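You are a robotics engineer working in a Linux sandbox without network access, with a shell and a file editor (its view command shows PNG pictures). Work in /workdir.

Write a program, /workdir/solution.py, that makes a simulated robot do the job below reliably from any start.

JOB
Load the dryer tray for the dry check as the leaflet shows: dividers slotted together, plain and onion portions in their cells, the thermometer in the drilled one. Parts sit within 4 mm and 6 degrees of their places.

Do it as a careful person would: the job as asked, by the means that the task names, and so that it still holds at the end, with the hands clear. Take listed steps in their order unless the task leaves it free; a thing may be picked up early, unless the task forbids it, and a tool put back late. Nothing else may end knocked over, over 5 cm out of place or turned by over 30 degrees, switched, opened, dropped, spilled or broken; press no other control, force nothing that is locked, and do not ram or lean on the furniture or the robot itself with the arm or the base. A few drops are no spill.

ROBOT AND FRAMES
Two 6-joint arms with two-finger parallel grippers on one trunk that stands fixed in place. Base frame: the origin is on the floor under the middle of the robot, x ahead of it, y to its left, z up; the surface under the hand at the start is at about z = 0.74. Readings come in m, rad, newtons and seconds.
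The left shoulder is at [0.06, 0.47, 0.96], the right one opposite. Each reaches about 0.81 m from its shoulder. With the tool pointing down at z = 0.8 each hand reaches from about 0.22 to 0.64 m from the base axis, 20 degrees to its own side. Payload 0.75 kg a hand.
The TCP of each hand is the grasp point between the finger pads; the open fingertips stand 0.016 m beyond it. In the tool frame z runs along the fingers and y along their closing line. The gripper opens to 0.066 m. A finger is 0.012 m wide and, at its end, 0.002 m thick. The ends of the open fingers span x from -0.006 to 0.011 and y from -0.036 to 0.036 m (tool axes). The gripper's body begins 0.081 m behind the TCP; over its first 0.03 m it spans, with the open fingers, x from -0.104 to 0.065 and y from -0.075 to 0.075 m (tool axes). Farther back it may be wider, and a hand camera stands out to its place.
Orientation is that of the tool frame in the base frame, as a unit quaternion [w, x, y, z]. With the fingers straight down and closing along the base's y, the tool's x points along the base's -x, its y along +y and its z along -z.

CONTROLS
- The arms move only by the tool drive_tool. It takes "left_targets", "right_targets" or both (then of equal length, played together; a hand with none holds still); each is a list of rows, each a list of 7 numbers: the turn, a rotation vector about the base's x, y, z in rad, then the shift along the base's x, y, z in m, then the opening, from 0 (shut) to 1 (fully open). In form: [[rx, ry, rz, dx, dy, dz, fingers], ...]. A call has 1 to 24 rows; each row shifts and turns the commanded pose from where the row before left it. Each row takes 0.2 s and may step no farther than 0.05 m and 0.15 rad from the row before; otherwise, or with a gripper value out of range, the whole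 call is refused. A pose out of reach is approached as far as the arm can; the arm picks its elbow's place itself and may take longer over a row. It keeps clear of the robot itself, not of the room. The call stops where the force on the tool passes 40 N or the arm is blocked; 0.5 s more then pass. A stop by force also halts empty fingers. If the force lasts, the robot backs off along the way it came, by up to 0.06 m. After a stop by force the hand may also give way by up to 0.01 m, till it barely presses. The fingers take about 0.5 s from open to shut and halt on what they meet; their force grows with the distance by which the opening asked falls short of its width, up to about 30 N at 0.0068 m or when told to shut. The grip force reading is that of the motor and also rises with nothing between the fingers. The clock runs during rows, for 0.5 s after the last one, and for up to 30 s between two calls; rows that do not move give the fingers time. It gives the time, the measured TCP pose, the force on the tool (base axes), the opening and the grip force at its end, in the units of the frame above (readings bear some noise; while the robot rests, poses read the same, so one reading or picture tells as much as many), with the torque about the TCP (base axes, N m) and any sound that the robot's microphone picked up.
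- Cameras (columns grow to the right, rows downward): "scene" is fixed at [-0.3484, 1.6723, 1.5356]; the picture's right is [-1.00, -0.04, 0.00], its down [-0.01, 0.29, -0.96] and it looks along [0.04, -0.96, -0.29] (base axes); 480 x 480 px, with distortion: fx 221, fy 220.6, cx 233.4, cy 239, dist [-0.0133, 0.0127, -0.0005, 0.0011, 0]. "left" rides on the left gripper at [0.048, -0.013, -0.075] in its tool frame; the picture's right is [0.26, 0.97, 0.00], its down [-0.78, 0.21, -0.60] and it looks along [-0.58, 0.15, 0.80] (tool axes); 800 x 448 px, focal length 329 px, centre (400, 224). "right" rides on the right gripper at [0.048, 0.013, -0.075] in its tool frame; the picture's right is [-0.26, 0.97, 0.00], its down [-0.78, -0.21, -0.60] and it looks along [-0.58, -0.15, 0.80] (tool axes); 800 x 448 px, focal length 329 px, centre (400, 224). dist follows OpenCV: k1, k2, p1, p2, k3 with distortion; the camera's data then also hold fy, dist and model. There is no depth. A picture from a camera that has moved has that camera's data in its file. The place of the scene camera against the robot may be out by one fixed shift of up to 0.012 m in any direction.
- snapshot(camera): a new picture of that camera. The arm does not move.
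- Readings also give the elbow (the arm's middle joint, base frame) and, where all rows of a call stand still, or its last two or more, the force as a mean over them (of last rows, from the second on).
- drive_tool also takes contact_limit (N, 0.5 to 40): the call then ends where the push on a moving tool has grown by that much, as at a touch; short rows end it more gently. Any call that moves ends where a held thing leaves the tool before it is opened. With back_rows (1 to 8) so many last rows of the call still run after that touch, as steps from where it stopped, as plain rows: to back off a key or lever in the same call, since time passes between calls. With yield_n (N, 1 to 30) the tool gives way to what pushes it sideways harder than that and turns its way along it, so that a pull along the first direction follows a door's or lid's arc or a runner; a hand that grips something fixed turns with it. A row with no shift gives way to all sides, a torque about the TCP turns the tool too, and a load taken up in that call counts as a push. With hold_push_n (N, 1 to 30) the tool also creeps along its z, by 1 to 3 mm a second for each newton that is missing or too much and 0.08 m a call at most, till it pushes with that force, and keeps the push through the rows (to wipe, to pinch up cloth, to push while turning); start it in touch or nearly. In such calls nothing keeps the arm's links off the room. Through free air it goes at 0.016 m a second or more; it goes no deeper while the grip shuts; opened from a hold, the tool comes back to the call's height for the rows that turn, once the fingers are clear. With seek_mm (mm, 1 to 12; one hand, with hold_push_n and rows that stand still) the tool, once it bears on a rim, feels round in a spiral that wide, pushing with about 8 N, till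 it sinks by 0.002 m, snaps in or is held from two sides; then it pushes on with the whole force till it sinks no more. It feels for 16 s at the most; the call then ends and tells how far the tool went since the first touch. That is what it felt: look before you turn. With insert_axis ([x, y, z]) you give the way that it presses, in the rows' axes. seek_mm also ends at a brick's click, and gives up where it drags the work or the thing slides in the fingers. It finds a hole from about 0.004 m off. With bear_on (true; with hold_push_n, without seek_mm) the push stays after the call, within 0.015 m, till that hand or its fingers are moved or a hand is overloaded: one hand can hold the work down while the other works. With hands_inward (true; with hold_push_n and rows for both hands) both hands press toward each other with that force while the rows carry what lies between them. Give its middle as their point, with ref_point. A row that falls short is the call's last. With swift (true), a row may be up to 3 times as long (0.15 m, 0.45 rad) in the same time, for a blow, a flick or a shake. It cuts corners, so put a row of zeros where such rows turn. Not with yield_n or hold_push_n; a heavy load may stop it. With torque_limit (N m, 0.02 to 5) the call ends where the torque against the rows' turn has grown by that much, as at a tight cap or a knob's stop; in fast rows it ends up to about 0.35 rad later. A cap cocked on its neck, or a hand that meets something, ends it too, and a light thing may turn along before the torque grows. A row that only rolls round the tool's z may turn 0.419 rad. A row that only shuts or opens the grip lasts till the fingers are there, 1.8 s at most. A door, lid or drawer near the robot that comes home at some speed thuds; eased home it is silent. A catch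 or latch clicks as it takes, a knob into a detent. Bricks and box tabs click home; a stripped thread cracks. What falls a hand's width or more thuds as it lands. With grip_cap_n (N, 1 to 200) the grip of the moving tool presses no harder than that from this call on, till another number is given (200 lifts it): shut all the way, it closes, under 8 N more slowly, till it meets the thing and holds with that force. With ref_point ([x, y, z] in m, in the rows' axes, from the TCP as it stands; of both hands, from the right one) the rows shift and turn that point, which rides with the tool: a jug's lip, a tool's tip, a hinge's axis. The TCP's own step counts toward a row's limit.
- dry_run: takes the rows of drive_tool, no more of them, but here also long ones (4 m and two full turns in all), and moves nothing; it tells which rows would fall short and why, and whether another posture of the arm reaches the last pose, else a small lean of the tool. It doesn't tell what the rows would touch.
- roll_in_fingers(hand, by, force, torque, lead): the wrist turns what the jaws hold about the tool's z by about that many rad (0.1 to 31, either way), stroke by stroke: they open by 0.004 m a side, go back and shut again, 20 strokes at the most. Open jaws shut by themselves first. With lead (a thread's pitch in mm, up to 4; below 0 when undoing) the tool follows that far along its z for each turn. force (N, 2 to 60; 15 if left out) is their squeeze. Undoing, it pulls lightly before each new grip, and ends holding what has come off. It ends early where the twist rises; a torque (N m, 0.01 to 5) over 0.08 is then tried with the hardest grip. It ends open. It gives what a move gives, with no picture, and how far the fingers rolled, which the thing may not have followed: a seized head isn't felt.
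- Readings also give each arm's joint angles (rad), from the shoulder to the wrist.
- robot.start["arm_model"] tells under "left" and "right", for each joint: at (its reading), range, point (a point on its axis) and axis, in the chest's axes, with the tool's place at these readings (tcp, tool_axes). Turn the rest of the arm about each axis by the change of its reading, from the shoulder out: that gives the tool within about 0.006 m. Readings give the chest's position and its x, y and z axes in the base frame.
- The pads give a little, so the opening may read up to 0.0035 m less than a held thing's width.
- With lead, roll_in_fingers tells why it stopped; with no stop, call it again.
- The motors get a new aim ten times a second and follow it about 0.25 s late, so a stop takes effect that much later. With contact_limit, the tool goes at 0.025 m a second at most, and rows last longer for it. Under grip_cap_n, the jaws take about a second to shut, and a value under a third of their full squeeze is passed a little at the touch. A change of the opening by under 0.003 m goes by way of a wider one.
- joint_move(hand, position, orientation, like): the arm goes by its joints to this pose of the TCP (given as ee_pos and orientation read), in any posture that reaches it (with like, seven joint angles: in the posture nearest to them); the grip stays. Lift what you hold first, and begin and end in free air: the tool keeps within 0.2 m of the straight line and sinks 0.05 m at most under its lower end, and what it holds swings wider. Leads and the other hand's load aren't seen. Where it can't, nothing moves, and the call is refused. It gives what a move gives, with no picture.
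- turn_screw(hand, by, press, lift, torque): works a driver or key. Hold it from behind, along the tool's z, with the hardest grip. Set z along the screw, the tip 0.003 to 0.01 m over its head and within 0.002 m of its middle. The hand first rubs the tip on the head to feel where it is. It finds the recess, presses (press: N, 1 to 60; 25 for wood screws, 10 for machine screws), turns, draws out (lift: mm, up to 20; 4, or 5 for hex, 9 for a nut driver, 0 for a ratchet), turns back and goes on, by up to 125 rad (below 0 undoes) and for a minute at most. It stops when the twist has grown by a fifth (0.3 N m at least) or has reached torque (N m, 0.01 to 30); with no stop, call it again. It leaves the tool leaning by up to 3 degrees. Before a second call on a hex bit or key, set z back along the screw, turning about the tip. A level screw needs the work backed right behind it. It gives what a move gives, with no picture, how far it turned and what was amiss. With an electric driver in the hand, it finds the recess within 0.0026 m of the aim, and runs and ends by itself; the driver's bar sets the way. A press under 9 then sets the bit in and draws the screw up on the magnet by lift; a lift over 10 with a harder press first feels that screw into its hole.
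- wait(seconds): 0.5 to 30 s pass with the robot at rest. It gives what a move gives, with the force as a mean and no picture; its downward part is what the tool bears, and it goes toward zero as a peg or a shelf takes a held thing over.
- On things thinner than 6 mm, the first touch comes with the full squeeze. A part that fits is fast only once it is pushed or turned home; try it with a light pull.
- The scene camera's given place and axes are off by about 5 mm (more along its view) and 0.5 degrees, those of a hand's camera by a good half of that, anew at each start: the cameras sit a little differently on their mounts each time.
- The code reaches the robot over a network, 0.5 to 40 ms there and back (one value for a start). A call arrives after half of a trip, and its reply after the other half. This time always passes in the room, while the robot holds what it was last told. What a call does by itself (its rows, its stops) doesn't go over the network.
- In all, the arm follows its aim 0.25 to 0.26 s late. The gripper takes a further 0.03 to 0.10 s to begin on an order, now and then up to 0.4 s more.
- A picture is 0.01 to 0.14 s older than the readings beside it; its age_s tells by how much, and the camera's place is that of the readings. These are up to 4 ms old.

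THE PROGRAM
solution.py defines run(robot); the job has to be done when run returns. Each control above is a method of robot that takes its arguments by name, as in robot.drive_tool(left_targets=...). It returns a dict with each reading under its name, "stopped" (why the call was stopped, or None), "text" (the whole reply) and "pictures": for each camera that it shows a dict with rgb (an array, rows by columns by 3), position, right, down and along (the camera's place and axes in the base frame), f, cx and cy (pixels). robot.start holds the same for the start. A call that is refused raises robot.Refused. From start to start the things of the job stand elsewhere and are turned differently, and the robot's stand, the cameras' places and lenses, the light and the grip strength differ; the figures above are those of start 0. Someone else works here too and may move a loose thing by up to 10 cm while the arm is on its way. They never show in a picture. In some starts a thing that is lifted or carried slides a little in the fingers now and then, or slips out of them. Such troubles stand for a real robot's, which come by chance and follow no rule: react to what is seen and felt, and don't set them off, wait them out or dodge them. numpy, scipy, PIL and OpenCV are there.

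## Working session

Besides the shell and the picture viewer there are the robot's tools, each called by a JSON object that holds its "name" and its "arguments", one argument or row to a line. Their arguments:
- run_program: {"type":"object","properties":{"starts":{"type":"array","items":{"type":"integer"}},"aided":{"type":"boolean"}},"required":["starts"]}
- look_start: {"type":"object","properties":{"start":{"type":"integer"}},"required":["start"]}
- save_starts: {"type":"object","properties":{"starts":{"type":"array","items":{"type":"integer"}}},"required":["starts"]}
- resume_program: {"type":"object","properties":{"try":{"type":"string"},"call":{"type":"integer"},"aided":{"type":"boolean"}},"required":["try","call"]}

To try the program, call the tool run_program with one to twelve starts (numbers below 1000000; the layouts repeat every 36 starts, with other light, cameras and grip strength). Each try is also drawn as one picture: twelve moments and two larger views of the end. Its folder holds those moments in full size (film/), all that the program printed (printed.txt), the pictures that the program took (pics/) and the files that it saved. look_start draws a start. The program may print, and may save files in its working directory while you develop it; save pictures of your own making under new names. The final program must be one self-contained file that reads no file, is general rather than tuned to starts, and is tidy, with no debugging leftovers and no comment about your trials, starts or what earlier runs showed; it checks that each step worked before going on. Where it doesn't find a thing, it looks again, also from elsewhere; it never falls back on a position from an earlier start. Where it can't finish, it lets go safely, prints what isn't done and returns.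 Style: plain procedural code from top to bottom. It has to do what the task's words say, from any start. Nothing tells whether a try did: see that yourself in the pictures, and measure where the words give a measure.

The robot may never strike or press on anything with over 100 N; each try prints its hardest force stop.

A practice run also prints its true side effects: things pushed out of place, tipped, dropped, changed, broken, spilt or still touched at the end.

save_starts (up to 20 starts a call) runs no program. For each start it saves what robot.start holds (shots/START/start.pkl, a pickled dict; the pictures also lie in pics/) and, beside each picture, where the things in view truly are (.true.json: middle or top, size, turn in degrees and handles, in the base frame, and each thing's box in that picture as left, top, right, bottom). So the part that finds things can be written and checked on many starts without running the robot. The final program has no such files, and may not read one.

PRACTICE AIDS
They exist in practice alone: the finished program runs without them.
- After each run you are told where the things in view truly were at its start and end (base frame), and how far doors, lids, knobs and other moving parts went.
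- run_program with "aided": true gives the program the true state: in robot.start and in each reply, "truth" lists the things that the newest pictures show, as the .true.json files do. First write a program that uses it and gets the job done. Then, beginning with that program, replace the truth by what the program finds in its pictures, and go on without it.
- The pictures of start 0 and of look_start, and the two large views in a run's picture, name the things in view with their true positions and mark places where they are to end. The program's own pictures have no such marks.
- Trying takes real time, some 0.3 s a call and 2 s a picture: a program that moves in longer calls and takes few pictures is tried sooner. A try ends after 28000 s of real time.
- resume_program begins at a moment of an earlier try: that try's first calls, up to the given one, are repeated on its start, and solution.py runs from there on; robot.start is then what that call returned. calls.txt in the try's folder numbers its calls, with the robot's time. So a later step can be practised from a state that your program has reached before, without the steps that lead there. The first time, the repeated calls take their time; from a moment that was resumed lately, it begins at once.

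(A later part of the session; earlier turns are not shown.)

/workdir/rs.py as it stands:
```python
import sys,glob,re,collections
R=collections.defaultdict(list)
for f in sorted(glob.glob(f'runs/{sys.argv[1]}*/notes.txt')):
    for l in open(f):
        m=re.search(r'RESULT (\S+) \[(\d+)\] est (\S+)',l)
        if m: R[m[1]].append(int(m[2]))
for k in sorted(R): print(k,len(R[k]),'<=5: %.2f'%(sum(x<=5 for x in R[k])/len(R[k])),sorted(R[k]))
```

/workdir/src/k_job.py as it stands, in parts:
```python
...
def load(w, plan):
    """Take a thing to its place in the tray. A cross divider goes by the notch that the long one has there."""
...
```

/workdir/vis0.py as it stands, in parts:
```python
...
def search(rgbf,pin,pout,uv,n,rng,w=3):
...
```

{"name": "run_program", "arguments": {
  "starts": [58,59,61,65,66,69,55,60,62,64],
  "aided": true
}}

```text
start 58: the program ran to its end; ended at 917 s after 533 calls; force stops 0; side effects: none; picture: runs/044_start58/film.png
truly, at the start (base frame, m): dryer tray middle [0.528, 0.07, 0.758], turned -90.0 degrees; long divider middle [0.38, 0.07, 0.756], turned -90.0 degrees; cross divider middle [0.282, 0.168, 0.756], turned 83.0 degrees; cross divider middle [0.337, 0.185, 0.756], turned -90.0 degrees; cross divider middle [0.338, -0.045, 0.756], turned -90.0 degrees; plain beef portion middle [0.355, 0.385, 0.759], turned 4.0 degrees; plain beef portion middle [0.412, 0.519, 0.759], turned 48.0 degrees; plain beef portion middle [0.48, 0.385, 0.759], turned -2.0 degrees; plain beef portion middle [0.673, 0.413, 0.756], turned 10.0 degrees; onion beef portion middle [0.348, -0.271, 0.759], turned -88.0 degrees; onion beef portion middle [0.36, -0.418, 0.755], turned -75.0 degrees; onion beef portion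 middle [0.456, -0.245, 0.759], turned -5.0 degrees; onion beef portion middle [0.463, -0.394, 0.757], turned -137.0 degrees; onion beef portion middle [0.576, -0.245, 0.759], turned 3.0 degrees; drilled onion portion middle [0.576, -0.335, 0.759], turned -2.0 degrees; button thermometer middle [0.58, 0.386, 0.763], turned -14.0 degrees
truly, at the end (base frame, m): dryer tray middle [0.529, 0.07, 0.758], turned -90.0 degrees; long divider middle [0.38, 0.07, 0.756], turned -90.0 degrees; cross divider middle [0.282, 0.168, 0.756], turned 83.0 degrees; cross divider middle [0.272, -0.073, 0.756], turned -84.0 degrees; cross divider middle [0.337, 0.185, 0.756], turned -90.0 degrees; cross divider middle [0.338, -0.045, 0.756], turned -90.0 degrees; plain beef portion middle [0.355, 0.385, 0.759], turned 4.0 degrees; plain beef portion middle [0.412, 0.519, 0.759], turned 48.0 degrees; plain beef portion middle [0.48, 0.385, 0.759], turned -2.0 degrees; plain beef portion middle [0.673, 0.413, 0.756], turned 10.0 degrees; onion beef portion middle [0.348, -0.271, 0.759], turned -88.0 degrees; onion beef portion middle [0.36, -0.418, 0.755], turned -75.0 degrees; onion beef portion middle [0.456, -0.245, 0.759], turned -5.0 degrees; onion beef portion middle [0.463, -0.394, 0.757], turned -137.0 degrees; onion beef portion middle [0.576, -0.245, 0.759], turned 3.0 degrees; drilled onion portion middle [0.478, -0.126, 0.762], turned -88.0 degrees
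calls 533 pictures 173 real s 1228 cpu 139

start 59: the program ran to its end; ended at 848 s after 484 calls; force stops 0; side effects: none; picture: runs/044_start59/film.png
truly, at the start (base frame, m): dryer tray middle [0.579, -0.03, 0.758], turned -90.0 degrees; long divider middle [0.43, -0.03, 0.756], turned -90.0 degrees; cross divider middle [0.348, 0.085, 0.756], turned -90.0 degrees; cross divider middle [0.348, -0.145, 0.756], turned -90.0 degrees; cross divider middle [0.388, 0.085, 0.756], turned -90.0 degrees; cross divider middle [0.388, -0.145, 0.756], turned -90.0 degrees; plain beef portion middle [0.352, 0.321, 0.759], turned 142.0 degrees; plain beef portion middle [0.447, 0.491, 0.751], turned 166.0 degrees; plain beef portion middle [0.531, 0.285, 0.759], turned -2.0 degrees; plain beef portion middle [0.574, 0.449, 0.755], turned 10.0 degrees; onion beef portion middle [0.386, -0.345, 0.759], turned 3.0 degrees; onion beef portion middle [0.386, -0.435, 0.759], turned -4.0 degrees; onion beef portion middle [0.506, -0.345, 0.759], turned -5.0 degrees; onion beef portion middle [0.506, -0.435, 0.759], turned 2.0 degrees; onion beef portion middle [0.622, -0.454, 0.759], turned -105.0 degrees; drilled onion portion middle [0.389, -0.509, 0.751], turned 1.0 degrees
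truly, at the end (base frame, m): dryer tray middle [0.578, -0.03, 0.758], turned -90.0 degrees; long divider middle [0.431, -0.03, 0.756], turned -90.0 degrees; cross divider middle [0.348, 0.085, 0.756], turned -90.0 degrees; cross divider middle [0.348, -0.145, 0.756], turned -90.0 degrees; cross divider middle [0.388, 0.085, 0.756], turned -90.0 degrees; cross divider middle [0.388, -0.145, 0.756], turned -90.0 degrees; plain beef portion middle [0.352, 0.321, 0.759], turned 142.0 degrees; plain beef portion middle [0.447, 0.491, 0.751], turned 166.0 degrees; plain beef portion middle [0.531, 0.285, 0.759], turned -2.0 degrees; plain beef portion middle [0.574, 0.449, 0.755], turned 10.0 degrees; onion beef portion middle [0.386, -0.345, 0.759], turned 3.0 degrees; onion beef portion middle [0.386, -0.435, 0.759], turned -4.0 degrees; onion beef portion middle [0.506, -0.345, 0.759], turned -5.0 degrees; onion beef portion middle [0.506, -0.435, 0.759], turned 2.0 degrees; onion beef portion middle [0.622, -0.454, 0.759], turned -105.0 degrees; drilled onion portion middle [0.526, -0.236, 0.762], turned -89.0 degrees
calls 484 pictures 151 real s 1106 cpu 105

start 61: the program ran to its end; ended at 888 s after 496 calls; force stops 0; side effects: none; picture: runs/044_start61/film.png
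truly, at the start (base frame, m): dryer tray middle [0.529, -0.03, 0.758], turned -90.0 degrees; long divider middle [0.381, -0.03, 0.756], turned -90.0 degrees; cross divider middle [0.297, 0.085, 0.756], turned -90.0 degrees; cross divider middle [0.287, -0.16, 0.756], turned 83.0 degrees; cross divider middle [0.338, 0.085, 0.756], turned -90.0 degrees; cross divider middle [0.338, -0.145, 0.756], turned -90.0 degrees; plain beef portion middle [0.356, 0.285, 0.759], turned 4.0 degrees; plain beef portion middle [0.488, 0.285, 0.759], turned -14.0 degrees; plain beef portion middle [0.623, 0.412, 0.759], turned -158.0 degrees; plain beef portion middle [0.48, 0.399, 0.759], turned -4.0 degrees; onion beef portion middle [0.336, -0.345, 0.759], turned 3.0 degrees; onion beef portion middle [0.336, -0.435, 0.759], turned -4.0 degrees; onion beef portion middle [0.447, -0.426, 0.759], turned 88.0 degrees; onion beef portion middle [0.333, -0.538, 0.751], turned 10.0 degrees; onion beef portion middle [0.514, -0.564, 0.751], turned -3.0 degrees; drilled onion portion middle [0.592, -0.396, 0.759], turned 145.0 degrees
truly, at the end (base frame, m): dryer tray middle [0.529, -0.03, 0.758], turned -90.0 degrees; long divider middle [0.381, -0.03, 0.756], turned -90.0 degrees; cross divider middle [0.287, -0.16, 0.756], turned 83.0 degrees; cross divider middle [0.338, 0.085, 0.756], turned -90.0 degrees; cross divider middle [0.338, -0.145, 0.756], turned -90.0 degrees; plain beef portion middle [0.356, 0.285, 0.759], turned 4.0 degrees; plain beef portion middle [0.488, 0.285, 0.759], turned -14.0 degrees; plain beef portion middle [0.623, 0.412, 0.759], turned -158.0 degrees; plain beef portion middle [0.48, 0.399, 0.759], turned -4.0 degrees; onion beef portion middle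 [0.336, -0.345, 0.759], turned 3.0 degrees; onion beef portion middle [0.336, -0.435, 0.759], turned -4.0 degrees; onion beef portion middle [0.447, -0.426, 0.759], turned 88.0 degrees; onion beef portion middle [0.333, -0.538, 0.751], turned 10.0 degrees; onion beef portion middle [0.514, -0.564, 0.751], turned -3.0 degrees; drilled onion portion middle [0.472, -0.233, 0.762], turned 91.0 degrees; button thermometer middle [0.471, -0.231, 0.775], turned -38.0 degrees
calls 496 pictures 151 real s 1080 cpu 101

start 65: the program ran to its end; ended at 850 s after 491 calls; force stops 0; side effects: none; picture: runs/044_start65/film.png
truly, at the start (base frame, m): dryer tray middle [0.579, 0.07, 0.758], turned -90.0 degrees; long divider middle [0.43, 0.07, 0.756], turned -90.0 degrees; cross divider middle [0.348, 0.185, 0.756], turned -90.0 degrees; cross divider middle [0.348, -0.045, 0.756], turned -90.0 degrees; cross divider middle [0.388, 0.185, 0.756], turned -90.0 degrees; cross divider middle [0.388, -0.045, 0.756], turned -90.0 degrees; plain beef portion middle [0.406, 0.385, 0.759], turned 4.0 degrees; plain beef portion middle [0.406, 0.475, 0.759], turned -3.0 degrees; plain beef portion middle [0.531, 0.385, 0.759], turned -2.0 degrees; plain beef portion middle [0.529, 0.523, 0.759], turned -68.0 degrees; onion beef portion middle [0.374, -0.252, 0.759], turned -100.0 degrees; onion beef portion middle [0.348, -0.427, 0.751], turned 164.0 degrees; onion beef portion middle [0.607, -0.461, 0.751], turned -175.0 degrees; onion beef portion middle [0.471, -0.397, 0.757], turned 136.0 degrees; onion beef portion middle [0.626, -0.245, 0.759], turned 3.0 degrees; drilled onion portion middle [0.626, -0.335, 0.759], turned -2.0 degrees
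truly, at the end (base frame, m): dryer tray middle [0.579, 0.07, 0.758], turned -90.0 degrees; long divider middle [0.43, 0.07, 0.756], turned -90.0 degrees; cross divider middle [0.348, 0.185, 0.756], turned -90.0 degrees; cross divider middle [0.348, -0.045, 0.756], turned -90.0 degrees; cross divider middle [0.388, 0.185, 0.756], turned -90.0 degrees; cross divider middle [0.388, -0.045, 0.756], turned -90.0 degrees; plain beef portion middle [0.406, 0.385, 0.759], turned 4.0 degrees; plain beef portion middle [0.406, 0.475, 0.759], turned -3.0 degrees; plain beef portion middle [0.531, 0.385, 0.759], turned -2.0 degrees; plain beef portion middle [0.529, 0.523, 0.759], turned -68.0 degrees; onion beef portion middle [0.374, -0.252, 0.759], turned -100.0 degrees; onion beef portion middle [0.348, -0.427, 0.751], turned 164.0 degrees; onion beef portion middle [0.607, -0.461, 0.751], turned -175.0 degrees; onion beef portion middle [0.471, -0.397, 0.757], turned 136.0 degrees; onion beef portion middle [0.626, -0.245, 0.759], turned 3.0 degrees; drilled onion portion middle [0.522, -0.133, 0.762], turned 91.0 degrees
calls 491 pictures 151 real s 1071 cpu 102

start 66: the program ran to its end; ended at 914 s after 505 calls; force stops 0; side effects: none; picture: runs/044_start66/film.png
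truly, at the start (base frame, m): dryer tray middle [0.529, 0.02, 0.758], turned -90.0 degrees; long divider middle [0.381, 0.02, 0.756], turned -90.0 degrees; cross divider middle [0.298, 0.135, 0.756], turned -90.0 degrees; cross divider middle [0.298, -0.095, 0.756], turned -90.0 degrees; cross divider middle [0.338, 0.135, 0.756], turned -90.0 degrees; cross divider middle [0.336, -0.084, 0.756], turned -89.0 degrees; plain beef portion middle [0.306, 0.332, 0.759], turned -174.0 degrees; plain beef portion middle [0.313, 0.476, 0.758], turned -11.0 degrees; plain beef portion middle [0.481, 0.335, 0.759], turned -2.0 degrees; plain beef portion middle [0.45, 0.444, 0.759], turned 159.0 degrees; onion beef portion middle [0.381, -0.495, 0.751], turned 90.0 degrees; onion beef portion middle [0.336, -0.385, 0.759], turned -4.0 degrees; onion beef portion middle [0.456, -0.295, 0.759], turned -5.0 degrees; onion beef portion middle [0.456, -0.385, 0.759], turned 2.0 degrees; onion beef portion middle [0.576, -0.295, 0.759], turned 3.0 degrees; drilled onion portion middle [0.579, -0.415, 0.759], turned 131.0 degrees
truly, at the end (base frame, m): dryer tray middle [0.529, 0.02, 0.758], turned -90.0 degrees; long divider middle [0.381, 0.02, 0.756], turned -90.0 degrees; cross divider middle [0.298, 0.135, 0.756], turned -90.0 degrees; cross divider middle [0.298, -0.095, 0.756], turned -90.0 degrees; cross divider middle [0.338, 0.135, 0.756], turned -90.0 degrees; cross divider middle [0.336, -0.084, 0.756], turned -89.0 degrees; plain beef portion middle [0.306, 0.332, 0.759], turned -174.0 degrees; plain beef portion middle [0.313, 0.476, 0.758], turned -11.0 degrees; plain beef portion middle [0.481, 0.335, 0.759], turned -2.0 degrees; plain beef portion middle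 [0.45, 0.444, 0.759], turned 159.0 degrees; onion beef portion middle [0.381, -0.495, 0.751], turned 90.0 degrees; onion beef portion middle [0.336, -0.385, 0.759], turned -4.0 degrees; onion beef portion middle [0.456, -0.295, 0.759], turned -5.0 degrees; onion beef portion middle [0.456, -0.385, 0.759], turned 2.0 degrees; onion beef portion middle [0.576, -0.295, 0.759], turned 3.0 degrees; drilled onion portion middle [0.472, -0.178, 0.762], turned 89.0 degrees
calls 505 pictures 157 real s 1152 cpu 112

start 69: the program ran to its end; ended at 872 s after 495 calls; force stops 0; side effects: none; picture: runs/044_start69/film.png
truly, at the start (base frame, m): dryer tray middle [0.579, -0.03, 0.758], turned -90.0 degrees; long divider middle [0.431, -0.03, 0.756], turned -90.0 degrees; cross divider middle [0.347, 0.085, 0.756], turned -90.0 degrees; cross divider middle [0.348, -0.145, 0.756], turned -90.0 degrees; cross divider middle [0.387, 0.085, 0.756], turned -90.0 degrees; cross divider middle [0.388, -0.145, 0.756], turned -90.0 degrees; plain beef portion middle [0.345, 0.249, 0.759], turned -176.0 degrees; plain beef portion middle [0.369, 0.438, 0.757], turned 40.0 degrees; plain beef portion middle [0.53, 0.285, 0.759], turned -2.0 degrees; plain beef portion middle [0.538, 0.395, 0.759], turned -95.0 degrees; onion beef portion middle [0.386, -0.345, 0.759], turned 3.0 degrees; onion beef portion middle [0.414, -0.475, 0.759], turned -109.0 degrees; onion beef portion middle [0.506, -0.345, 0.759], turned -5.0 degrees; onion beef portion middle [0.521, -0.467, 0.759], turned -56.0 degrees; onion beef portion middle [0.644, -0.377, 0.759], turned 114.0 degrees; drilled onion portion middle [0.634, -0.537, 0.751], turned 2.0 degrees
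truly, at the end (base frame, m): dryer tray middle [0.579, -0.03, 0.758], turned -90.0 degrees; long divider middle [0.431, -0.03, 0.756], turned -90.0 degrees; cross divider middle [0.347, 0.085, 0.756], turned -90.0 degrees; cross divider middle [0.348, -0.145, 0.756], turned -90.0 degrees; cross divider middle [0.387, 0.085, 0.756], turned -90.0 degrees; cross divider middle [0.388, -0.145, 0.756], turned -90.0 degrees; plain beef portion middle [0.345, 0.249, 0.759], turned -176.0 degrees; plain beef portion middle [0.369, 0.438, 0.757], turned 40.0 degrees; plain beef portion middle [0.53, 0.285, 0.759], turned -2.0 degrees; plain beef portion middle [0.538, 0.395, 0.759], turned -95.0 degrees; onion beef portion middle [0.386, -0.345, 0.759], turned 3.0 degrees; onion beef portion middle [0.414, -0.475, 0.759], turned -109.0 degrees; onion beef portion middle [0.506, -0.345, 0.759], turned -5.0 degrees; onion beef portion middle [0.521, -0.467, 0.759], turned -56.0 degrees; onion beef portion middle [0.644, -0.377, 0.759], turned 114.0 degrees; drilled onion portion middle [0.527, -0.237, 0.762], turned 90.0 degrees
calls 495 pictures 151 real s 1122 cpu 107

start 55: the program ran to its end; ended at 900 s after 505 calls; force stops 0; side effects: none; picture: runs/044_start55/film.png
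truly, at the start (base frame, m): dryer tray middle [0.529, 0.02, 0.758], turned -90.0 degrees; long divider middle [0.38, 0.02, 0.756], turned -90.0 degrees; cross divider middle [0.281, 0.149, 0.756], turned -98.0 degrees; cross divider middle [0.338, 0.135, 0.756], turned -90.0 degrees; cross divider middle [0.338, -0.095, 0.756], turned -90.0 degrees; plain beef portion middle [0.305, 0.353, 0.759], turned 146.0 degrees; plain beef portion middle [0.309, 0.48, 0.758], turned 51.0 degrees; plain beef portion middle [0.467, 0.373, 0.759], turned 23.0 degrees; plain beef portion middle [0.472, 0.536, 0.751], turned -31.0 degrees; onion beef portion middle [0.336, -0.295, 0.759], turned 3.0 degrees; onion beef portion middle [0.311, -0.418, 0.759], turned -71.0 degrees; onion beef portion middle [0.456, -0.295, 0.759], turned -5.0 degrees; onion beef portion middle [0.448, -0.47, 0.755], turned 48.0 degrees; onion beef portion middle [0.576, -0.295, 0.759], turned 3.0 degrees; drilled onion portion middle [0.573, -0.419, 0.759], turned 3.0 degrees; green board middle [0.453, 0.02, 0.744], turned -90.0 degrees
truly, at the end (base frame, m): dryer tray middle [0.529, 0.02, 0.758], turned -90.0 degrees; long divider middle [0.38, 0.02, 0.756], turned -90.0 degrees; cross divider middle [0.281, 0.149, 0.756], turned -98.0 degrees; cross divider middle [0.298, -0.095, 0.756], turned -90.0 degrees; cross divider middle [0.338, 0.135, 0.756], turned -90.0 degrees; cross divider middle [0.338, -0.095, 0.756], turned -90.0 degrees; plain beef portion middle [0.305, 0.353, 0.759], turned 146.0 degrees; plain beef portion middle [0.309, 0.48, 0.758], turned 51.0 degrees; plain beef portion middle [0.467, 0.373, 0.759], turned 23.0 degrees; plain beef portion middle [0.472, 0.536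, 0.751], turned -31.0 degrees; onion beef portion middle [0.336, -0.295, 0.759], turned 3.0 degrees; onion beef portion middle [0.311, -0.418, 0.759], turned -71.0 degrees; onion beef portion middle [0.456, -0.295, 0.759], turned -5.0 degrees; onion beef portion middle [0.448, -0.47, 0.755], turned 48.0 degrees; onion beef portion middle [0.576, -0.295, 0.759], turned 3.0 degrees; drilled onion portion middle [0.48, -0.177, 0.762], turned 90.0 degrees
calls 505 pictures 153 real s 1132 cpu 107

start 60: the program ran to its end; ended at 856 s after 503 calls; force stops 0; side effects: none; picture: runs/044_start60/film.png
truly, at the start (base frame, m): dryer tray middle [0.579, -0.03, 0.758], turned -90.0 degrees; long divider middle [0.431, -0.03, 0.756], turned -90.0 degrees; cross divider middle [0.347, 0.085, 0.756], turned -90.0 degrees; cross divider middle [0.348, -0.145, 0.756], turned -90.0 degrees; cross divider middle [0.387, 0.085, 0.756], turned -90.0 degrees; cross divider middle [0.388, -0.145, 0.756], turned -90.0 degrees; plain beef portion middle [0.405, 0.285, 0.759], turned 4.0 degrees; plain beef portion middle [0.376, 0.438, 0.757], turned 148.0 degrees; plain beef portion middle [0.514, 0.295, 0.759], turned -66.0 degrees; plain beef portion middle [0.517, 0.428, 0.758], turned -84.0 degrees; onion beef portion middle [0.352, -0.333, 0.759], turned -62.0 degrees; onion beef portion middle [0.386, -0.435, 0.759], turned -4.0 degrees; onion beef portion middle [0.618, -0.393, 0.759], turned 80.0 degrees; onion beef portion middle [0.503, -0.352, 0.759], turned 10.0 degrees; onion beef portion middle [0.425, -0.543, 0.751], turned -38.0 degrees; drilled onion portion middle [0.635, -0.519, 0.751], turned 179.0 degrees
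truly, at the end (base frame, m): dryer tray middle [0.579, -0.03, 0.758], turned -90.0 degrees; long divider middle [0.431, -0.03, 0.756], turned -90.0 degrees; cross divider middle [0.347, 0.085, 0.756], turned -90.0 degrees; cross divider middle [0.348, -0.145, 0.756], turned -90.0 degrees; cross divider middle [0.387, 0.085, 0.756], turned -90.0 degrees; cross divider middle [0.388, -0.145, 0.756], turned -90.0 degrees; plain beef portion middle [0.405, 0.285, 0.759], turned 4.0 degrees; plain beef portion middle [0.376, 0.438, 0.757], turned 148.0 degrees; plain beef portion middle [0.514, 0.295, 0.759], turned -66.0 degrees; plain beef portion middle [0.517, 0.428, 0.758], turned -84.0 degrees; onion beef portion middle [0.352, -0.333, 0.759], turned -62.0 degrees; onion beef portion middle [0.386, -0.435, 0.759], turned -4.0 degrees; onion beef portion middle [0.618, -0.393, 0.759], turned 80.0 degrees; onion beef portion middle [0.503, -0.352, 0.759], turned 10.0 degrees; onion beef portion middle [0.425, -0.543, 0.751], turned -38.0 degrees; drilled onion portion middle [0.531, -0.234, 0.762], turned -90.0 degrees
calls 503 pictures 151 real s 1116 cpu 105

start 62: the program ran to its end; ended at 882 s after 510 calls; force stops 0; side effects: none; picture: runs/044_start62/film.png
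truly, at the start (base frame, m): dryer tray middle [0.579, 0.02, 0.758], turned -90.0 degrees; long divider middle [0.431, 0.02, 0.756], turned -90.0 degrees; cross divider middle [0.348, 0.135, 0.756], turned -90.0 degrees; cross divider middle [0.348, -0.095, 0.756], turned -90.0 degrees; cross divider middle [0.388, 0.135, 0.756], turned -90.0 degrees; cross divider middle [0.388, -0.095, 0.756], turned -90.0 degrees; plain beef portion middle [0.346, 0.313, 0.759], turned -4.0 degrees; plain beef portion middle [0.438, 0.476, 0.758], turned 154.0 degrees; plain beef portion middle [0.531, 0.335, 0.759], turned -2.0 degrees; plain beef portion middle [0.604, 0.481, 0.758], turned 113.0 degrees; onion beef portion middle [0.386, -0.295, 0.759], turned 3.0 degrees; onion beef portion middle [0.367, -0.436, 0.758], turned 59.0 degrees; onion beef portion middle [0.506, -0.295, 0.759], turned -5.0 degrees; onion beef portion middle [0.5, -0.471, 0.755], turned 149.0 degrees; onion beef portion middle [0.626, -0.295, 0.759], turned 3.0 degrees; drilled onion portion middle [0.647, -0.438, 0.758], turned 98.0 degrees
truly, at the end (base frame, m): dryer tray middle [0.579, 0.02, 0.758], turned -90.0 degrees; long divider middle [0.431, 0.02, 0.756], turned -90.0 degrees; cross divider middle [0.348, 0.135, 0.756], turned -90.0 degrees; cross divider middle [0.348, -0.095, 0.756], turned -90.0 degrees; cross divider middle [0.388, 0.135, 0.756], turned -90.0 degrees; cross divider middle [0.388, -0.095, 0.756], turned -90.0 degrees; plain beef portion middle [0.346, 0.313, 0.759], turned -4.0 degrees; plain beef portion middle [0.438, 0.476, 0.758], turned 154.0 degrees; plain beef portion middle [0.531, 0.335, 0.759], turned -2.0 degrees; plain beef portion middle [0.604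, 0.481, 0.758], turned 113.0 degrees; onion beef portion middle [0.386, -0.295, 0.759], turned 3.0 degrees; onion beef portion middle [0.367, -0.436, 0.758], turned 59.0 degrees; onion beef portion middle [0.506, -0.295, 0.759], turned -5.0 degrees; onion beef portion middle [0.5, -0.471, 0.755], turned 149.0 degrees; onion beef portion middle [0.626, -0.295, 0.759], turned 3.0 degrees; drilled onion portion middle [0.525, -0.187, 0.762], turned 90.0 degrees
calls 510 pictures 151 real s 1132 cpu 106

start 64: the program ran to its end; ended at 854 s after 490 calls; force stops 0; side effects: none; picture: runs/044_start64/film.png
truly, at the start (base frame, m): dryer tray middle [0.529, 0.02, 0.758], turned -90.0 degrees; long divider middle [0.381, 0.02, 0.756], turned -90.0 degrees; cross divider middle [0.298, 0.135, 0.756], turned -90.0 degrees; cross divider middle [0.298, -0.095, 0.756], turned -90.0 degrees; cross divider middle [0.338, 0.135, 0.756], turned -90.0 degrees; cross divider middle [0.338, -0.095, 0.756], turned -90.0 degrees; plain beef portion middle [0.322, 0.332, 0.759], turned -159.0 degrees; plain beef portion middle [0.331, 0.476, 0.758], turned 9.0 degrees; plain beef portion middle [0.521, 0.532, 0.751], turned 13.0 degrees; plain beef portion middle [0.492, 0.378, 0.759], turned 17.0 degrees; onion beef portion middle [0.336, -0.295, 0.759], turned 3.0 degrees; onion beef portion middle [0.328, -0.411, 0.759], turned -96.0 degrees; onion beef portion middle [0.593, -0.448, 0.757], turned 106.0 degrees; onion beef portion middle [0.456, -0.385, 0.759], turned 2.0 degrees; onion beef portion middle [0.576, -0.295, 0.759], turned 3.0 degrees; drilled onion portion middle [0.427, -0.492, 0.751], turned 12.0 degrees
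truly, at the end (base frame, m): dryer tray middle [0.529, 0.02, 0.758], turned -90.0 degrees; long divider middle [0.381, 0.02, 0.756], turned -90.0 degrees; cross divider middle [0.298, 0.135, 0.756], turned -90.0 degrees; cross divider middle [0.298, -0.095, 0.756], turned -90.0 degrees; cross divider middle [0.338, 0.135, 0.756], turned -90.0 degrees; cross divider middle [0.338, -0.095, 0.756], turned -90.0 degrees; plain beef portion middle [0.322, 0.332, 0.759], turned -159.0 degrees; plain beef portion middle [0.331, 0.476, 0.758], turned 9.0 degrees; plain beef portion middle [0.521, 0.532, 0.751], turned 13.0 degrees; plain beef portion middle [0.492, 0.378, 0.759], turned 17.0 degrees; onion beef portion middle [0.336, -0.295, 0.759], turned 3.0 degrees; onion beef portion middle [0.328, -0.411, 0.759], turned -96.0 degrees; onion beef portion middle [0.593, -0.448, 0.757], turned 106.0 degrees; onion beef portion middle [0.456, -0.385, 0.759], turned 2.0 degrees; onion beef portion middle [0.576, -0.295, 0.759], turned 3.0 degrees; drilled onion portion middle [0.472, -0.179, 0.762], turned 90.0 degrees
calls 490 pictures 151 real s 1088 cpu 104
```

```bash
cd /workdir; python rs.py 044; grep -h TROUBLE runs/044*/notes.txt | head; cat > rs2.py <<'EOF'
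import sys,glob,re
rows=[]
for f in sorted(glob.glob(f'runs/{sys.argv[1]}*/notes.txt')):
    a=p=None;pd=None
    for l in open(f):
        if ' in rim' in l: a=re.sub(r'\[\[.*|^\d+ in ','',l.strip())
        if ' pushed' in l: p=l.strip().split(' ',2)[2]
        m=re.search(r'RESULT (\S+) \[(\d+)\] est (\S+) dir (\S+ \S+) .*\]\] (\S+) (\S+)',l)
        if m:
            d=(float(m[5]),float(m[6]));rows.append((m[1],int(m[2]),m[3],m[4],a,p or '',pd and '%.1f %.1f'%(d[0]-pd[0],d[1]-pd[1])));p=None;pd=d
for r in sorted(rows,key=lambda r:r[:2]):
    if r[0] in sys.argv[2:]: print(*r,sep=' | ')
EOF
python rs2.py 044 0 1 4 | cut -c1-160
```

```text
0 27 <=5: 0.44 [2, 2, 2, 3, 3, 4, 4, 4, 5, 5, 5, 5, 7, 9, 9, 9, 10, 10, 10, 10, 10, 10, 10, 10, 11, 11, 11]
1 18 <=5: 0.22 [2, 2, 4, 4, 9, 9, 9, 10, 10, 10, 10, 10, 11, 11, 11, 11, 11, 16]
2 18 <=5: 0.33 [1, 2, 3, 4, 4, 5, 6, 9, 9, 10, 10, 10, 10, 11, 11, 11, 11, 11]
3 18 <=5: 0.11 [2, 4, 7, 9, 9, 9, 10, 10, 10, 10, 10, 11, 11, 11, 11, 11, 11, 11]
4 18 <=5: 0.00 [9, 9, 9, 10, 10, 10, 10, 10, 10, 11, 11, 11, 11, 11, 11, 11, 11, 11]
5 18 <=5: 0.28 [2, 2, 4, 5, 5, 6, 6, 9, 9, 10, 10, 10, 10, 11, 11, 11, 11, 11]
0 | 2 | 2.8 | 1.3 2.5 | rim -0.0 -1.0 lean 0.1 1.5 z 7.6 w 28.0 [([0.533, -0.229, 0.783], 2)]  |  | None
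0 | 2 | 3.1 | -0.1 -3.1 | rim -0.6 -0.1 lean 0.2 0.9 z 7.0 w 27.6 [([0.532, -0.126, 0.782], 1)]  |  | None
0 | 2 | 3.9 | 2.8 -2.7 | rim 1.0 -0.0 lean 0.1 0.0 z 7.9 w 27.9 [([0.536, -0.229, 0.782], 2)]  |  | 1.3 0.2
0 | 3 | 5.0 | -4.8 1.1 | rim -0.6 0.0 lean -0.3 0.4 z 6.1 w 27.9 [([0.532, -0.177, 0.781], 2)]  |  | None
0 | 3 | 4.3 | -3.8 2.1 | rim 0.3 0.8 lean -0.0 -0.1 z 8.6 w 28.1 [([0.483, -0.176, 0.783], 0)]  |  | None
0 | 4 | 4.6 | -4.2 1.9 | rim 0.3 -0.3 lean -0.1 0.2 z 7.3 w 28.0 [([0.481, -0.128, 0.783], 1)]  |  | -0.6 -0.2
0 | 4 | 4.8 | -4.8 -0.0 | rim 0.3 0.7 lean -0.2 0.7 z 8.1 w 28.0 [([0.532, -0.233, 0.785], 2)]  |  | 0.3 -0.4
0 | 4 | 5.2 | 0.4 5.2 | rim -0.6 0.3 lean 0.0 -0.1 z 6.8 w 28.1 [([0.481, -0.177, 0.783], 3)]  |  | -1.5 -0.1
0 | 5 | 6.2 | -5.4 -3.0 | rim 0.0 -0.3 lean 0.0 -0.1 z 5.6 w 28.0 [([0.475, -0.136, 0.781], 1)]  |  | -2.3 0.1
0 | 5 | 5.5 | 5.2 -1.8 | rim -0.3 -0.1 lean 0.3 0.6 z 6.1 w 28.4 [([0.526, -0.188, 0.781], 2)]  |  | -1.8 0.3
0 | 5 | 3.9 | 1.8 -3.5 | rim 1.7 1.2 lean -0.5 0.4 z 9.4 w 28.3 [([0.473, -0.178, 0.784], 1)]  |  | -0.2 -0.2
0 | 5 | 4.2 | 1.2 -4.0 | rim 0.8 -0.8 lean -0.1 -0.5 z 7.4 w 28.1 [([0.477, -0.176, 0.783], 1)]  |  | -0.7 -0.3
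0 | 7 | 6.3 | 5.4 3.2 | rim 0.7 -0.4 lean -0.1 0.3 z 7.2 w 28.0 [([0.482, -0.176, 0.782], 0)]  |  | None
0 | 9 | 9.1 | 6.0 -6.9 | rim -0.1 0.0 lean 0.3 1.1 z 7.3 w 27.7 [([0.482, -0.228, 0.781], 2)]  |  | None
0 | 9 | 9.5 | 5.5 7.6 | rim -0.6 0.5 lean 0.0 -1.0 z 6.1 w 27.8 [([0.478, -0.228, 0.781], 1)]  |  | -0.6 0.1
0 | 9 | 8.6 | 5.5 -6.6 | rim -1.1 0.1 lean 0.1 -0.1 z 5.6 w 27.9 [([0.527, -0.187, 0.78], 2)]  |  | -3.7 0.4
0 | 10 | 10.0 | -8.4 -5.3 | rim 0.0 -0.3 lean -0.2 0.0 z 7.7 w 27.9 [([0.481, -0.174, 0.783], 3)]  |  | None
0 | 10 | 9.7 | -1.1 9.6 | rim 0.3 -0.9 lean -0.2 -0.6 z 7.3 w 28.0 [([0.481, -0.175, 0.782], 1)]  |  | -0.2 0.0
0 | 10 | 8.9 | 7.9 4.1 | rim -0.3 0.6 lean -0.3 -0.4 z 7.1 w 28.1 [([0.475, -0.183, 0.782], 1)]  |  | -3.7 0.4
0 | 10 | 10.2 | -5.1 -8.8 | rim 0.2 -0.9 lean -0.0 0.1 z 7.7 w 28.1 [([0.482, -0.128, 0.783], 1)]  |  | None
0 | 10 | 9.9 | 7.1 -6.8 | rim 0.1 -0.5 lean 0.2 0.4 z 8.8 w 27.9 [([0.527, -0.234, 0.783], 2)]  |  | 0.9 -0.3
0 | 10 | 9.5 | -5.5 -7.7 | rim 0.4 -0.5 lean -0.1 -0.2 z 7.1 w 28.5 [([0.476, -0.228, 0.782], 4)]  |  | -2.6 0.8
0 | 10 | 10.0 | -6.4 7.7 | rim 0.5 -1.1 lean -0.0 -1.1 z 7.6 w 27.8 [([0.479, -0.177, 0.783], 1)]  |  | -1.7 0.2
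0 | 10 | 9.1 | 9.0 -1.3 | rim -0.5 -2.0 lean -0.0 -0.0 z 8.4 w 28.1 [([0.531, -0.229, 0.783], 1)]  |  | None
0 | 11 | 11.4 | 0.3 -11.3 | rim -0.5 0.9 lean 0.1 0.2 z 4.8 w 27.8 [([0.527, -0.127, 0.78], 1)]  |  | -3.6 0.4
0 | 11 | 10.5 | 1.9 -10.3 | rim -0.4 -0.3 lean -0.2 -0.5 z 6.6 w 27.6 [([0.522, -0.133, 0.781], 4)]  |  | -3.0 0.4
0 | 11 | 11.7 | -5.8 -10.0 | rim -2.1 1.8 lean -0.0 -0.7 z 7.1 w 28.3 [([0.529, -0.235, 0.782], 1)]  |  | -9.3 1.1
1 | 2 | 3.8 | -3.7 1.0 | rim 0.5 -0.2 lean -0.3 0.4 z 15.8 w 27.8 [([0.526, -0.236, 0.792], 2)]  |  | 0.6 -0.6
1 | 2 | 2.3 | 0.9 2.1 | rim 0.3 0.9 lean -0.0 -0.7 z 14.0 w 27.9 [([0.48, -0.176, 0.789], 2)]  |  | -2.5 0.4
1 | 4 | 4.0 | -3.2 -2.3 | rim 0.1 -0.8 lean -0.1 -0.4 z 13.8 w 28.4 [([0.525, -0.188, 0.789], 1)]  |  | -1.0 0.1
1 | 4 | 3.6 | -2.2 2.8 | rim 0.6 -0.8 lean -0.1 -0.7 z 13.9 w 28.2 [([0.477, -0.178, 0.79], 2)]  |  | 0.3 -0.7
1 | 9 | 8.7 | 4.5 -7.4 | rim 0.2 -0.2 lean -0.2 -0.5 z 13.5 w 28.4 [([0.477, -0.228, 0.788], 2)]  |  | -1.3 0.2
1 | 9 | 9.9 | -5.5 8.1 | rim -0.3 0.6 lean -0.1 0.4 z 13.6 w 27.8 [([0.473, -0.228, 0.789], 0)]  |  | -2.2 -0.1
1 | 9 | 10.3 | 1.1 -10.2 | rim 0.6 -1.4 lean -0.1 -0.1 z 15.4 w 28.0 [([0.528, -0.188, 0.79], 2)]  |  | 0.1 0.0
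1 | 10 | 10.6 | -8.0 -6.8 | rim -0.6 -2.6 lean 0.1 -0.4 z 12.1 w 28.0 [([0.479, -0.177, 0.787], 2)]  |  | -1.7 0.0
1 | 10 | 10.8 | -8.8 -6.1 | rim 0.7 -0.7 lean 0.1 0.6 z 13.5 w 28.0 [([0.475, -0.183, 0.789], 0)]  |  | 0.0 0.3
1 | 10 | 9.4 | -9.4 0.1 | rim -0.5 -0.8 lean 0.0 0.7 z 13.7 w 27.7 [([0.529, -0.235, 0.789], 2)]  |  | -2.7 0.1
1 | 10 | 10.5 | -0.8 10.5 | rim -0.8 1.8 lean -0.1 0.3 z 14.1 w 28.2 [([0.534, -0.228, 0.789], 1)]  |  | 0.6 -0.3
1 | 10 | 9.8 | 5.4 -8.1 | rim 0.1 -1.5 lean -0.0 0.4 z 13.0 w 28.1 [([0.527, -0.239, 0.789], 2)]  |  | -2.9 0.0
1 | 11 | 10.7 | -3.7 -10.0 | rim 0.6 -0.7 lean -0.1 -0.4 z 14.3 w 27.9 [([0.481, -0.13, 0.79], 0)]  |  | -2.0 0.1
1 | 11 | 10.8 | 9.7 4.4 | rim -0.5 0.3 lean -0.1 0.6 z 13.5 w 27.9 [([0.474, -0.137, 0.789], 0)]  |  | -1.2 -0.3
1 | 11 | 10.6 | 0.4 10.5 | rim 0.2 0.4 lean -0.3 0.1 z 13.8 w 28.2 [([0.472, -0.179, 0.789], 0)]  |  | 0.8 -0.6
1 | 11 | 10.0 | 9.5 2.9 | rim 1.1 1.5 lean -0.2 0.3 z 14.7 w 28.2 [([0.533, -0.125, 0.79], 1)]  |  | -0.9 -0.1
1 | 11 | 11.2 | -1.1 11.0 | rim -0.5 0.7 lean -0.1 0.9 z 12.9 w 27.8 [([0.527, -0.125, 0.788], 2)]  |  | 1.2 0.3
1 | 16 | 16.1 | 2.2 -15.7 | rim -1.1 0.6 lean -0.3 0.5 z 13.3 w 28.0 [([0.475, -0.176, 0.788], 1)]  |  | -3.9 0.7
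4 | 9 | 10.1 | -7.5 -6.7 | rim 2.4 1.6 lean -0.8 0.0 z 0.3 w 27.9 [([0.528, -0.182, 0.775], 1)]  | [-2.2 -1.6 13. ] | 2.0 -0.1
4 | 9 | 10.6 | -10.5 -1.0 | rim 2.7 2.7 lean -1.0 1.1 z 0.3 w 27.9 [([0.528, -0.185, 0.775], 0)]  | [-5.8 -4.2 12.9] | 0.4 0.1
4 | 9 | 9.3 | -3.5 8.6 | rim 2.3 1.2 lean -0.8 0.0 z 0.2 w 28.1 [([0.479, -0.174, 0.775], 3)]  | [-3.1 -1.2 13.5] | 2.2 0.1
4 | 10 | 10.8 | -10.4 -2.8 | rim 2.1 3.9 lean -1.0 0.1 z 0.3 w 27.9 [([0.482, -0.172, 0.775], 1)]  | [-2.8 -2.1 12.4] | 1.3 0.2
4 | 10 | 9.2 | -9.2 0.6 | rim 3.0 -0.8 lean -0.7 -1.2 z 0.4 w 28.1 [([0.477, -0.18, 0.775], 1)]  | [-6.  -4.3 12.7] | -0.3 -0.2
4 | 10 | 9.6 | -9.5 0.3 | rim 2.2 -1.1 lean -0.5 -0.8 z -0.2 w 27.9 [([0.53, -0.231, 0.775], 1)]  | [-8.9 -6.6 12.9] | -0.7 0.1
4 | 10 | 10.8 | -9.7 4.5 | rim 3.4 0.8 lean -0.9 -0.7 z 0.0 w 28.1 [([0.477, -0.229, 0.775], 1)]  | [-2.4 -1.3 14. ] | 1.6 -0.4
4 | 10 | 10.2 | -7.6 -6.7 | rim 3.2 0.8 lean -1.0 -1.0 z 0.5 w 27.9 [([0.474, -0.177, 0.775], 2)]  | [-3.8 -2.7 14.3] | -0.3 0.3
4 | 10 | 9.2 | -6.6 6.3 | rim 4.1 1.5 lean -1.1 1.1 z -0.2 w 28.2 [([0.534, -0.228, 0.775], 1)]  | [-10.8  -5.5  15.3] | 5.2 0.1
4 | 11 | 12.2 | 0.5 -12.1 | rim 2.3 1.1 lean -0.7 0.0 z 0.3 w 27.9 [([0.477, -0.132, 0.775], 2)]  | [-0.9  0.5 11.9] | 0.4 -0.1
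4 | 11 | 11.0 | -7.3 -8.2 | rim 2.5 1.8 lean -0.6 -0.5 z 0.1 w 28.2 [([0.478, -0.125, 0.775], 2)]  | [-1.6 -2.5 10.7] | 1.7 0.5
4 | 11 | 10.4 | -10.0 -2.7 | rim 2.1 1.8 lean -1.3 0.3 z -0.3 w 27.8 [([0.526, -0.235, 0.775], 1)]  | [-2.2 -2.4 11.1] | -0.5 0.2
4 | 11 | 11.4 | -6.0 9.5 | rim 2.0 -1.0 lean -0.3 0.9 z -0.5 w 27.8 [([0.473, -0.233, 0.775], 1)]  | [-6.9 -4.4 16. ] | 0.2 -0.5
4 | 11 | 10.6 | -0.9 10.5 | rim 2.1 -1.1 lean -0.7 -0.7 z -0.0 w 27.8 [([0.476, -0.181, 0.775], 1)]  | [-8.2 -5.2 14.9] | -0.1 -0.1
4 | 11 | 11.3 | -3.1 -10.8 | rim 3.9 3.2 lean -0.6 0.5 z 0.2 w 27.9 [([0.473, -0.179, 0.775], 2)]  | [-1.3  0.3 13.6] | 2.5 0.3
4 | 11 | 11.7 | -9.3 -7.0 | rim 1.5 -0.8 lean -0.4 -0.7 z -0.1 w 27.9 [([0.53, -0.124, 0.775], 2)]  | [-6.9 -4.7 14. ] | 0.3 0.0
4 | 11 | 10.6 | -2.2 -10.3 | rim -0.1 1.2 lean -0.0 -0.2 z 0.2 w 27.9 [([0.525, -0.128, 0.775], 1)]  | [-6.  -5.3 10.4] | -4.4 0.1
4 | 11 | 10.5 | 1.9 -10.2 | rim 2.8 5.0 lean -0.8 0.1 z 0.7 w 27.9 [([0.536, -0.23, 0.775], 2)]  | [-3.1 -1.2 13.5] | -2.1 0.7
```

```bash
cd /workdir && cat > dr.py <<'EOF'
import sys,glob,pickle,re,numpy as np
S={}
for d in sorted(glob.glob(f'runs/{sys.argv[1]}*')):
    log=pickle.load(open(d+'/log.pkl','rb'));notes=open(d+'/notes.txt').read().split('\n')
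    tr={}
    for i,(n,kw,r) in enumerate(log):
        if n=='snapshot':
            x=[x['centre'] for x in r.get('truth') or [] if 'drilled' in x['name']]
            if x: tr[i]=np.array(x[0][:2])*1000
    at=lambda n: tr.get(n) if n in tr else tr.get(n-1)
    seq=[]
    for l in notes:
        m=re.match(r'(\d+) (before thermo|held thermo|in rim|RESULT|down thermometer|down again thermometer|shut thermometer|entry thermometer|lower thermometer)(.*)',l)
        if m: seq.append((m[2],int(m[1]),m[3]))
    cur={}
    for k,n,rest in seq:
        cur[k]=(at(n),rest,n)
        if k=='RESULT':
            if all(x in cur and cur[x][0] is not None for x in('before thermo','held thermo','in rim','RESULT')) and cur['before thermo'][0][0]>0:
                a,b,c,e=[cur[x][0] for x in('before thermo','held thermo','in rim','RESULT')]
                u=a-(60,-470);u/=np.linalg.norm(u);R=np.array([u,[-u[1],u[0]]])
                S.setdefault('pick',[]).append(R@(b-a));S.setdefault('lower',[]).append(R@(c-b));S.setdefault('rel',[]).append(R@(e-c))
                if np.linalg.norm(e-a)>float(sys.argv[2]): print(d[-8:],n,rest[:3],(R@(b-a)).round(1),(R@(c-b)).round(1),(R@(e-c)).round(1),*[k[:5]+cur[k][1][:18] for k in('down thermometer','shut thermometer','entry thermometer','lower thermometer')])
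            cur={}
for k,v in S.items(): print(k,len(v),np.mean(v,0).round(2),np.std(v,0).round(2))
EOF
python dr.py 044 3.9
```

```text
_start55 365  5  [-2.8 -0.5] [ 1.9 -2.5] [ 0.2 -1.4] down  0.4 -0.4 0.1  shut  0.8 -0.2 0.5 w 66 entry 0.7 -0.8 -0.8  lower -1.3 2.2 0.3 
_start55 456  2  [-2.5 -1.9] [0. 0.] [-1.4 -0.3] down  -0.1 1.2 -0.4  shut  0.3 0.8 0.1 w 66. entry -0.6 -0.6 -1.2  lower -0.5 0.7 -0.4 
_start55 505  3  [-1.6  1.1] [0. 0.] [13.1  3.2] down  -0.6 -0.5 0.1  shut  -1.6 -1.1 0.2 w 6 entry -0.5 0.6 0.1  lower 1.4 -0.8 0.2 
_start58 437  2  [-1.6  1.3] [1.3 1.6] [10.9  4. ] down  -0.4 0.8 -0.0  shut  -0.8 0.9 0.3 w 65 entry 0.0 0.3 1.4  lower 0.2 -0.7 -2.3 
_start59 237  5  [-1.3 -0.4] [ 2.2 -2.3] [ 0.4 -1.3] down  -1.6 -0.4 0.4  shut  -2.4 -0.8 0.0 w 6 entry 0.8 -0.6 2.2  lower -1.5 0.4 -3.0 
_start62 153  2  [-5.5 -1.3] [0. 0.] [-2.2  0.2] down  0.5 2.0 0.7  shut  0.5 1.8 1.0 w 65. entry -0.1 0.7 3.3  lower -0.0 0.3 -2.2 
_start62 249  5  [-1.9 -1.2] [ 2.  -2.4] [-0.5 -0.9] down  -0.0 0.4 -0.1  shut  -0.5 0.0 0.1 w 65 entry 0.1 -0.5 1.2  lower -1.2 0.4 -2.3 
_start64 274  3  [-3.9 -2.1] [0. 0.] [0. 0.] down  1.0 2.1 0.2  shut  -0.0 2.3 0.7 w 66 entry -0.5 0.4 1.0  lower 0.4 -0.3 -0.3 
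_start64 338  5  [-0.7  4.2] [0. 0.] [0. 0.] down  0.9 -1.7 0.1  shut  1.4 -1.7 0.3 w 66 entry 0.2 0.4 0.9  lower -0.3 -0.7 -0.6 
_start65 461  5  [-3.2 -2.6] [0. 0.] [0. 0.] down  -0.2 0.8 -0.1  shut  0.0 0.6 0.1 w 65. entry -0.0 0.7 0.2  lower 0.6 -0.3 -0.1 
_start69 207  4  [ 2.2 -0. ] [ 2.2 -0. ] [ 0.9 -0.5] down  -1.6 -0.6 0.9  shut  -1.5 -0.3 1.1 w 6 entry 0.8 0.2 -1.5  lower -0.9 -0.8 -1.4 
_start69 436  5  [-1.8 -3.6] [ 0.4 -1.3] [ 0.4 -1.3] down  0.5 2.1 -2.7  shut  2.6 0.8 2.7 w 65. entry -0.3 -0.8 1.6  lower -1.0 2.1 -0.3 
_start69 466  0  [-4.5  2.2] [-0.9  2.7] [0. 0.] down  0.5 0.7 -0.2  shut  0.3 0.7 -0.4 w 65 entry 0.8 0.5 -0.3  lower 2.1 -2.0 -0.6 
pick 130 [-0.98 -0.18] [1.32 1.08]
lower 130 [0.22 0.04] [1.   0.83]
rel 130 [0.14 0.07] [1.61 0.78]
```

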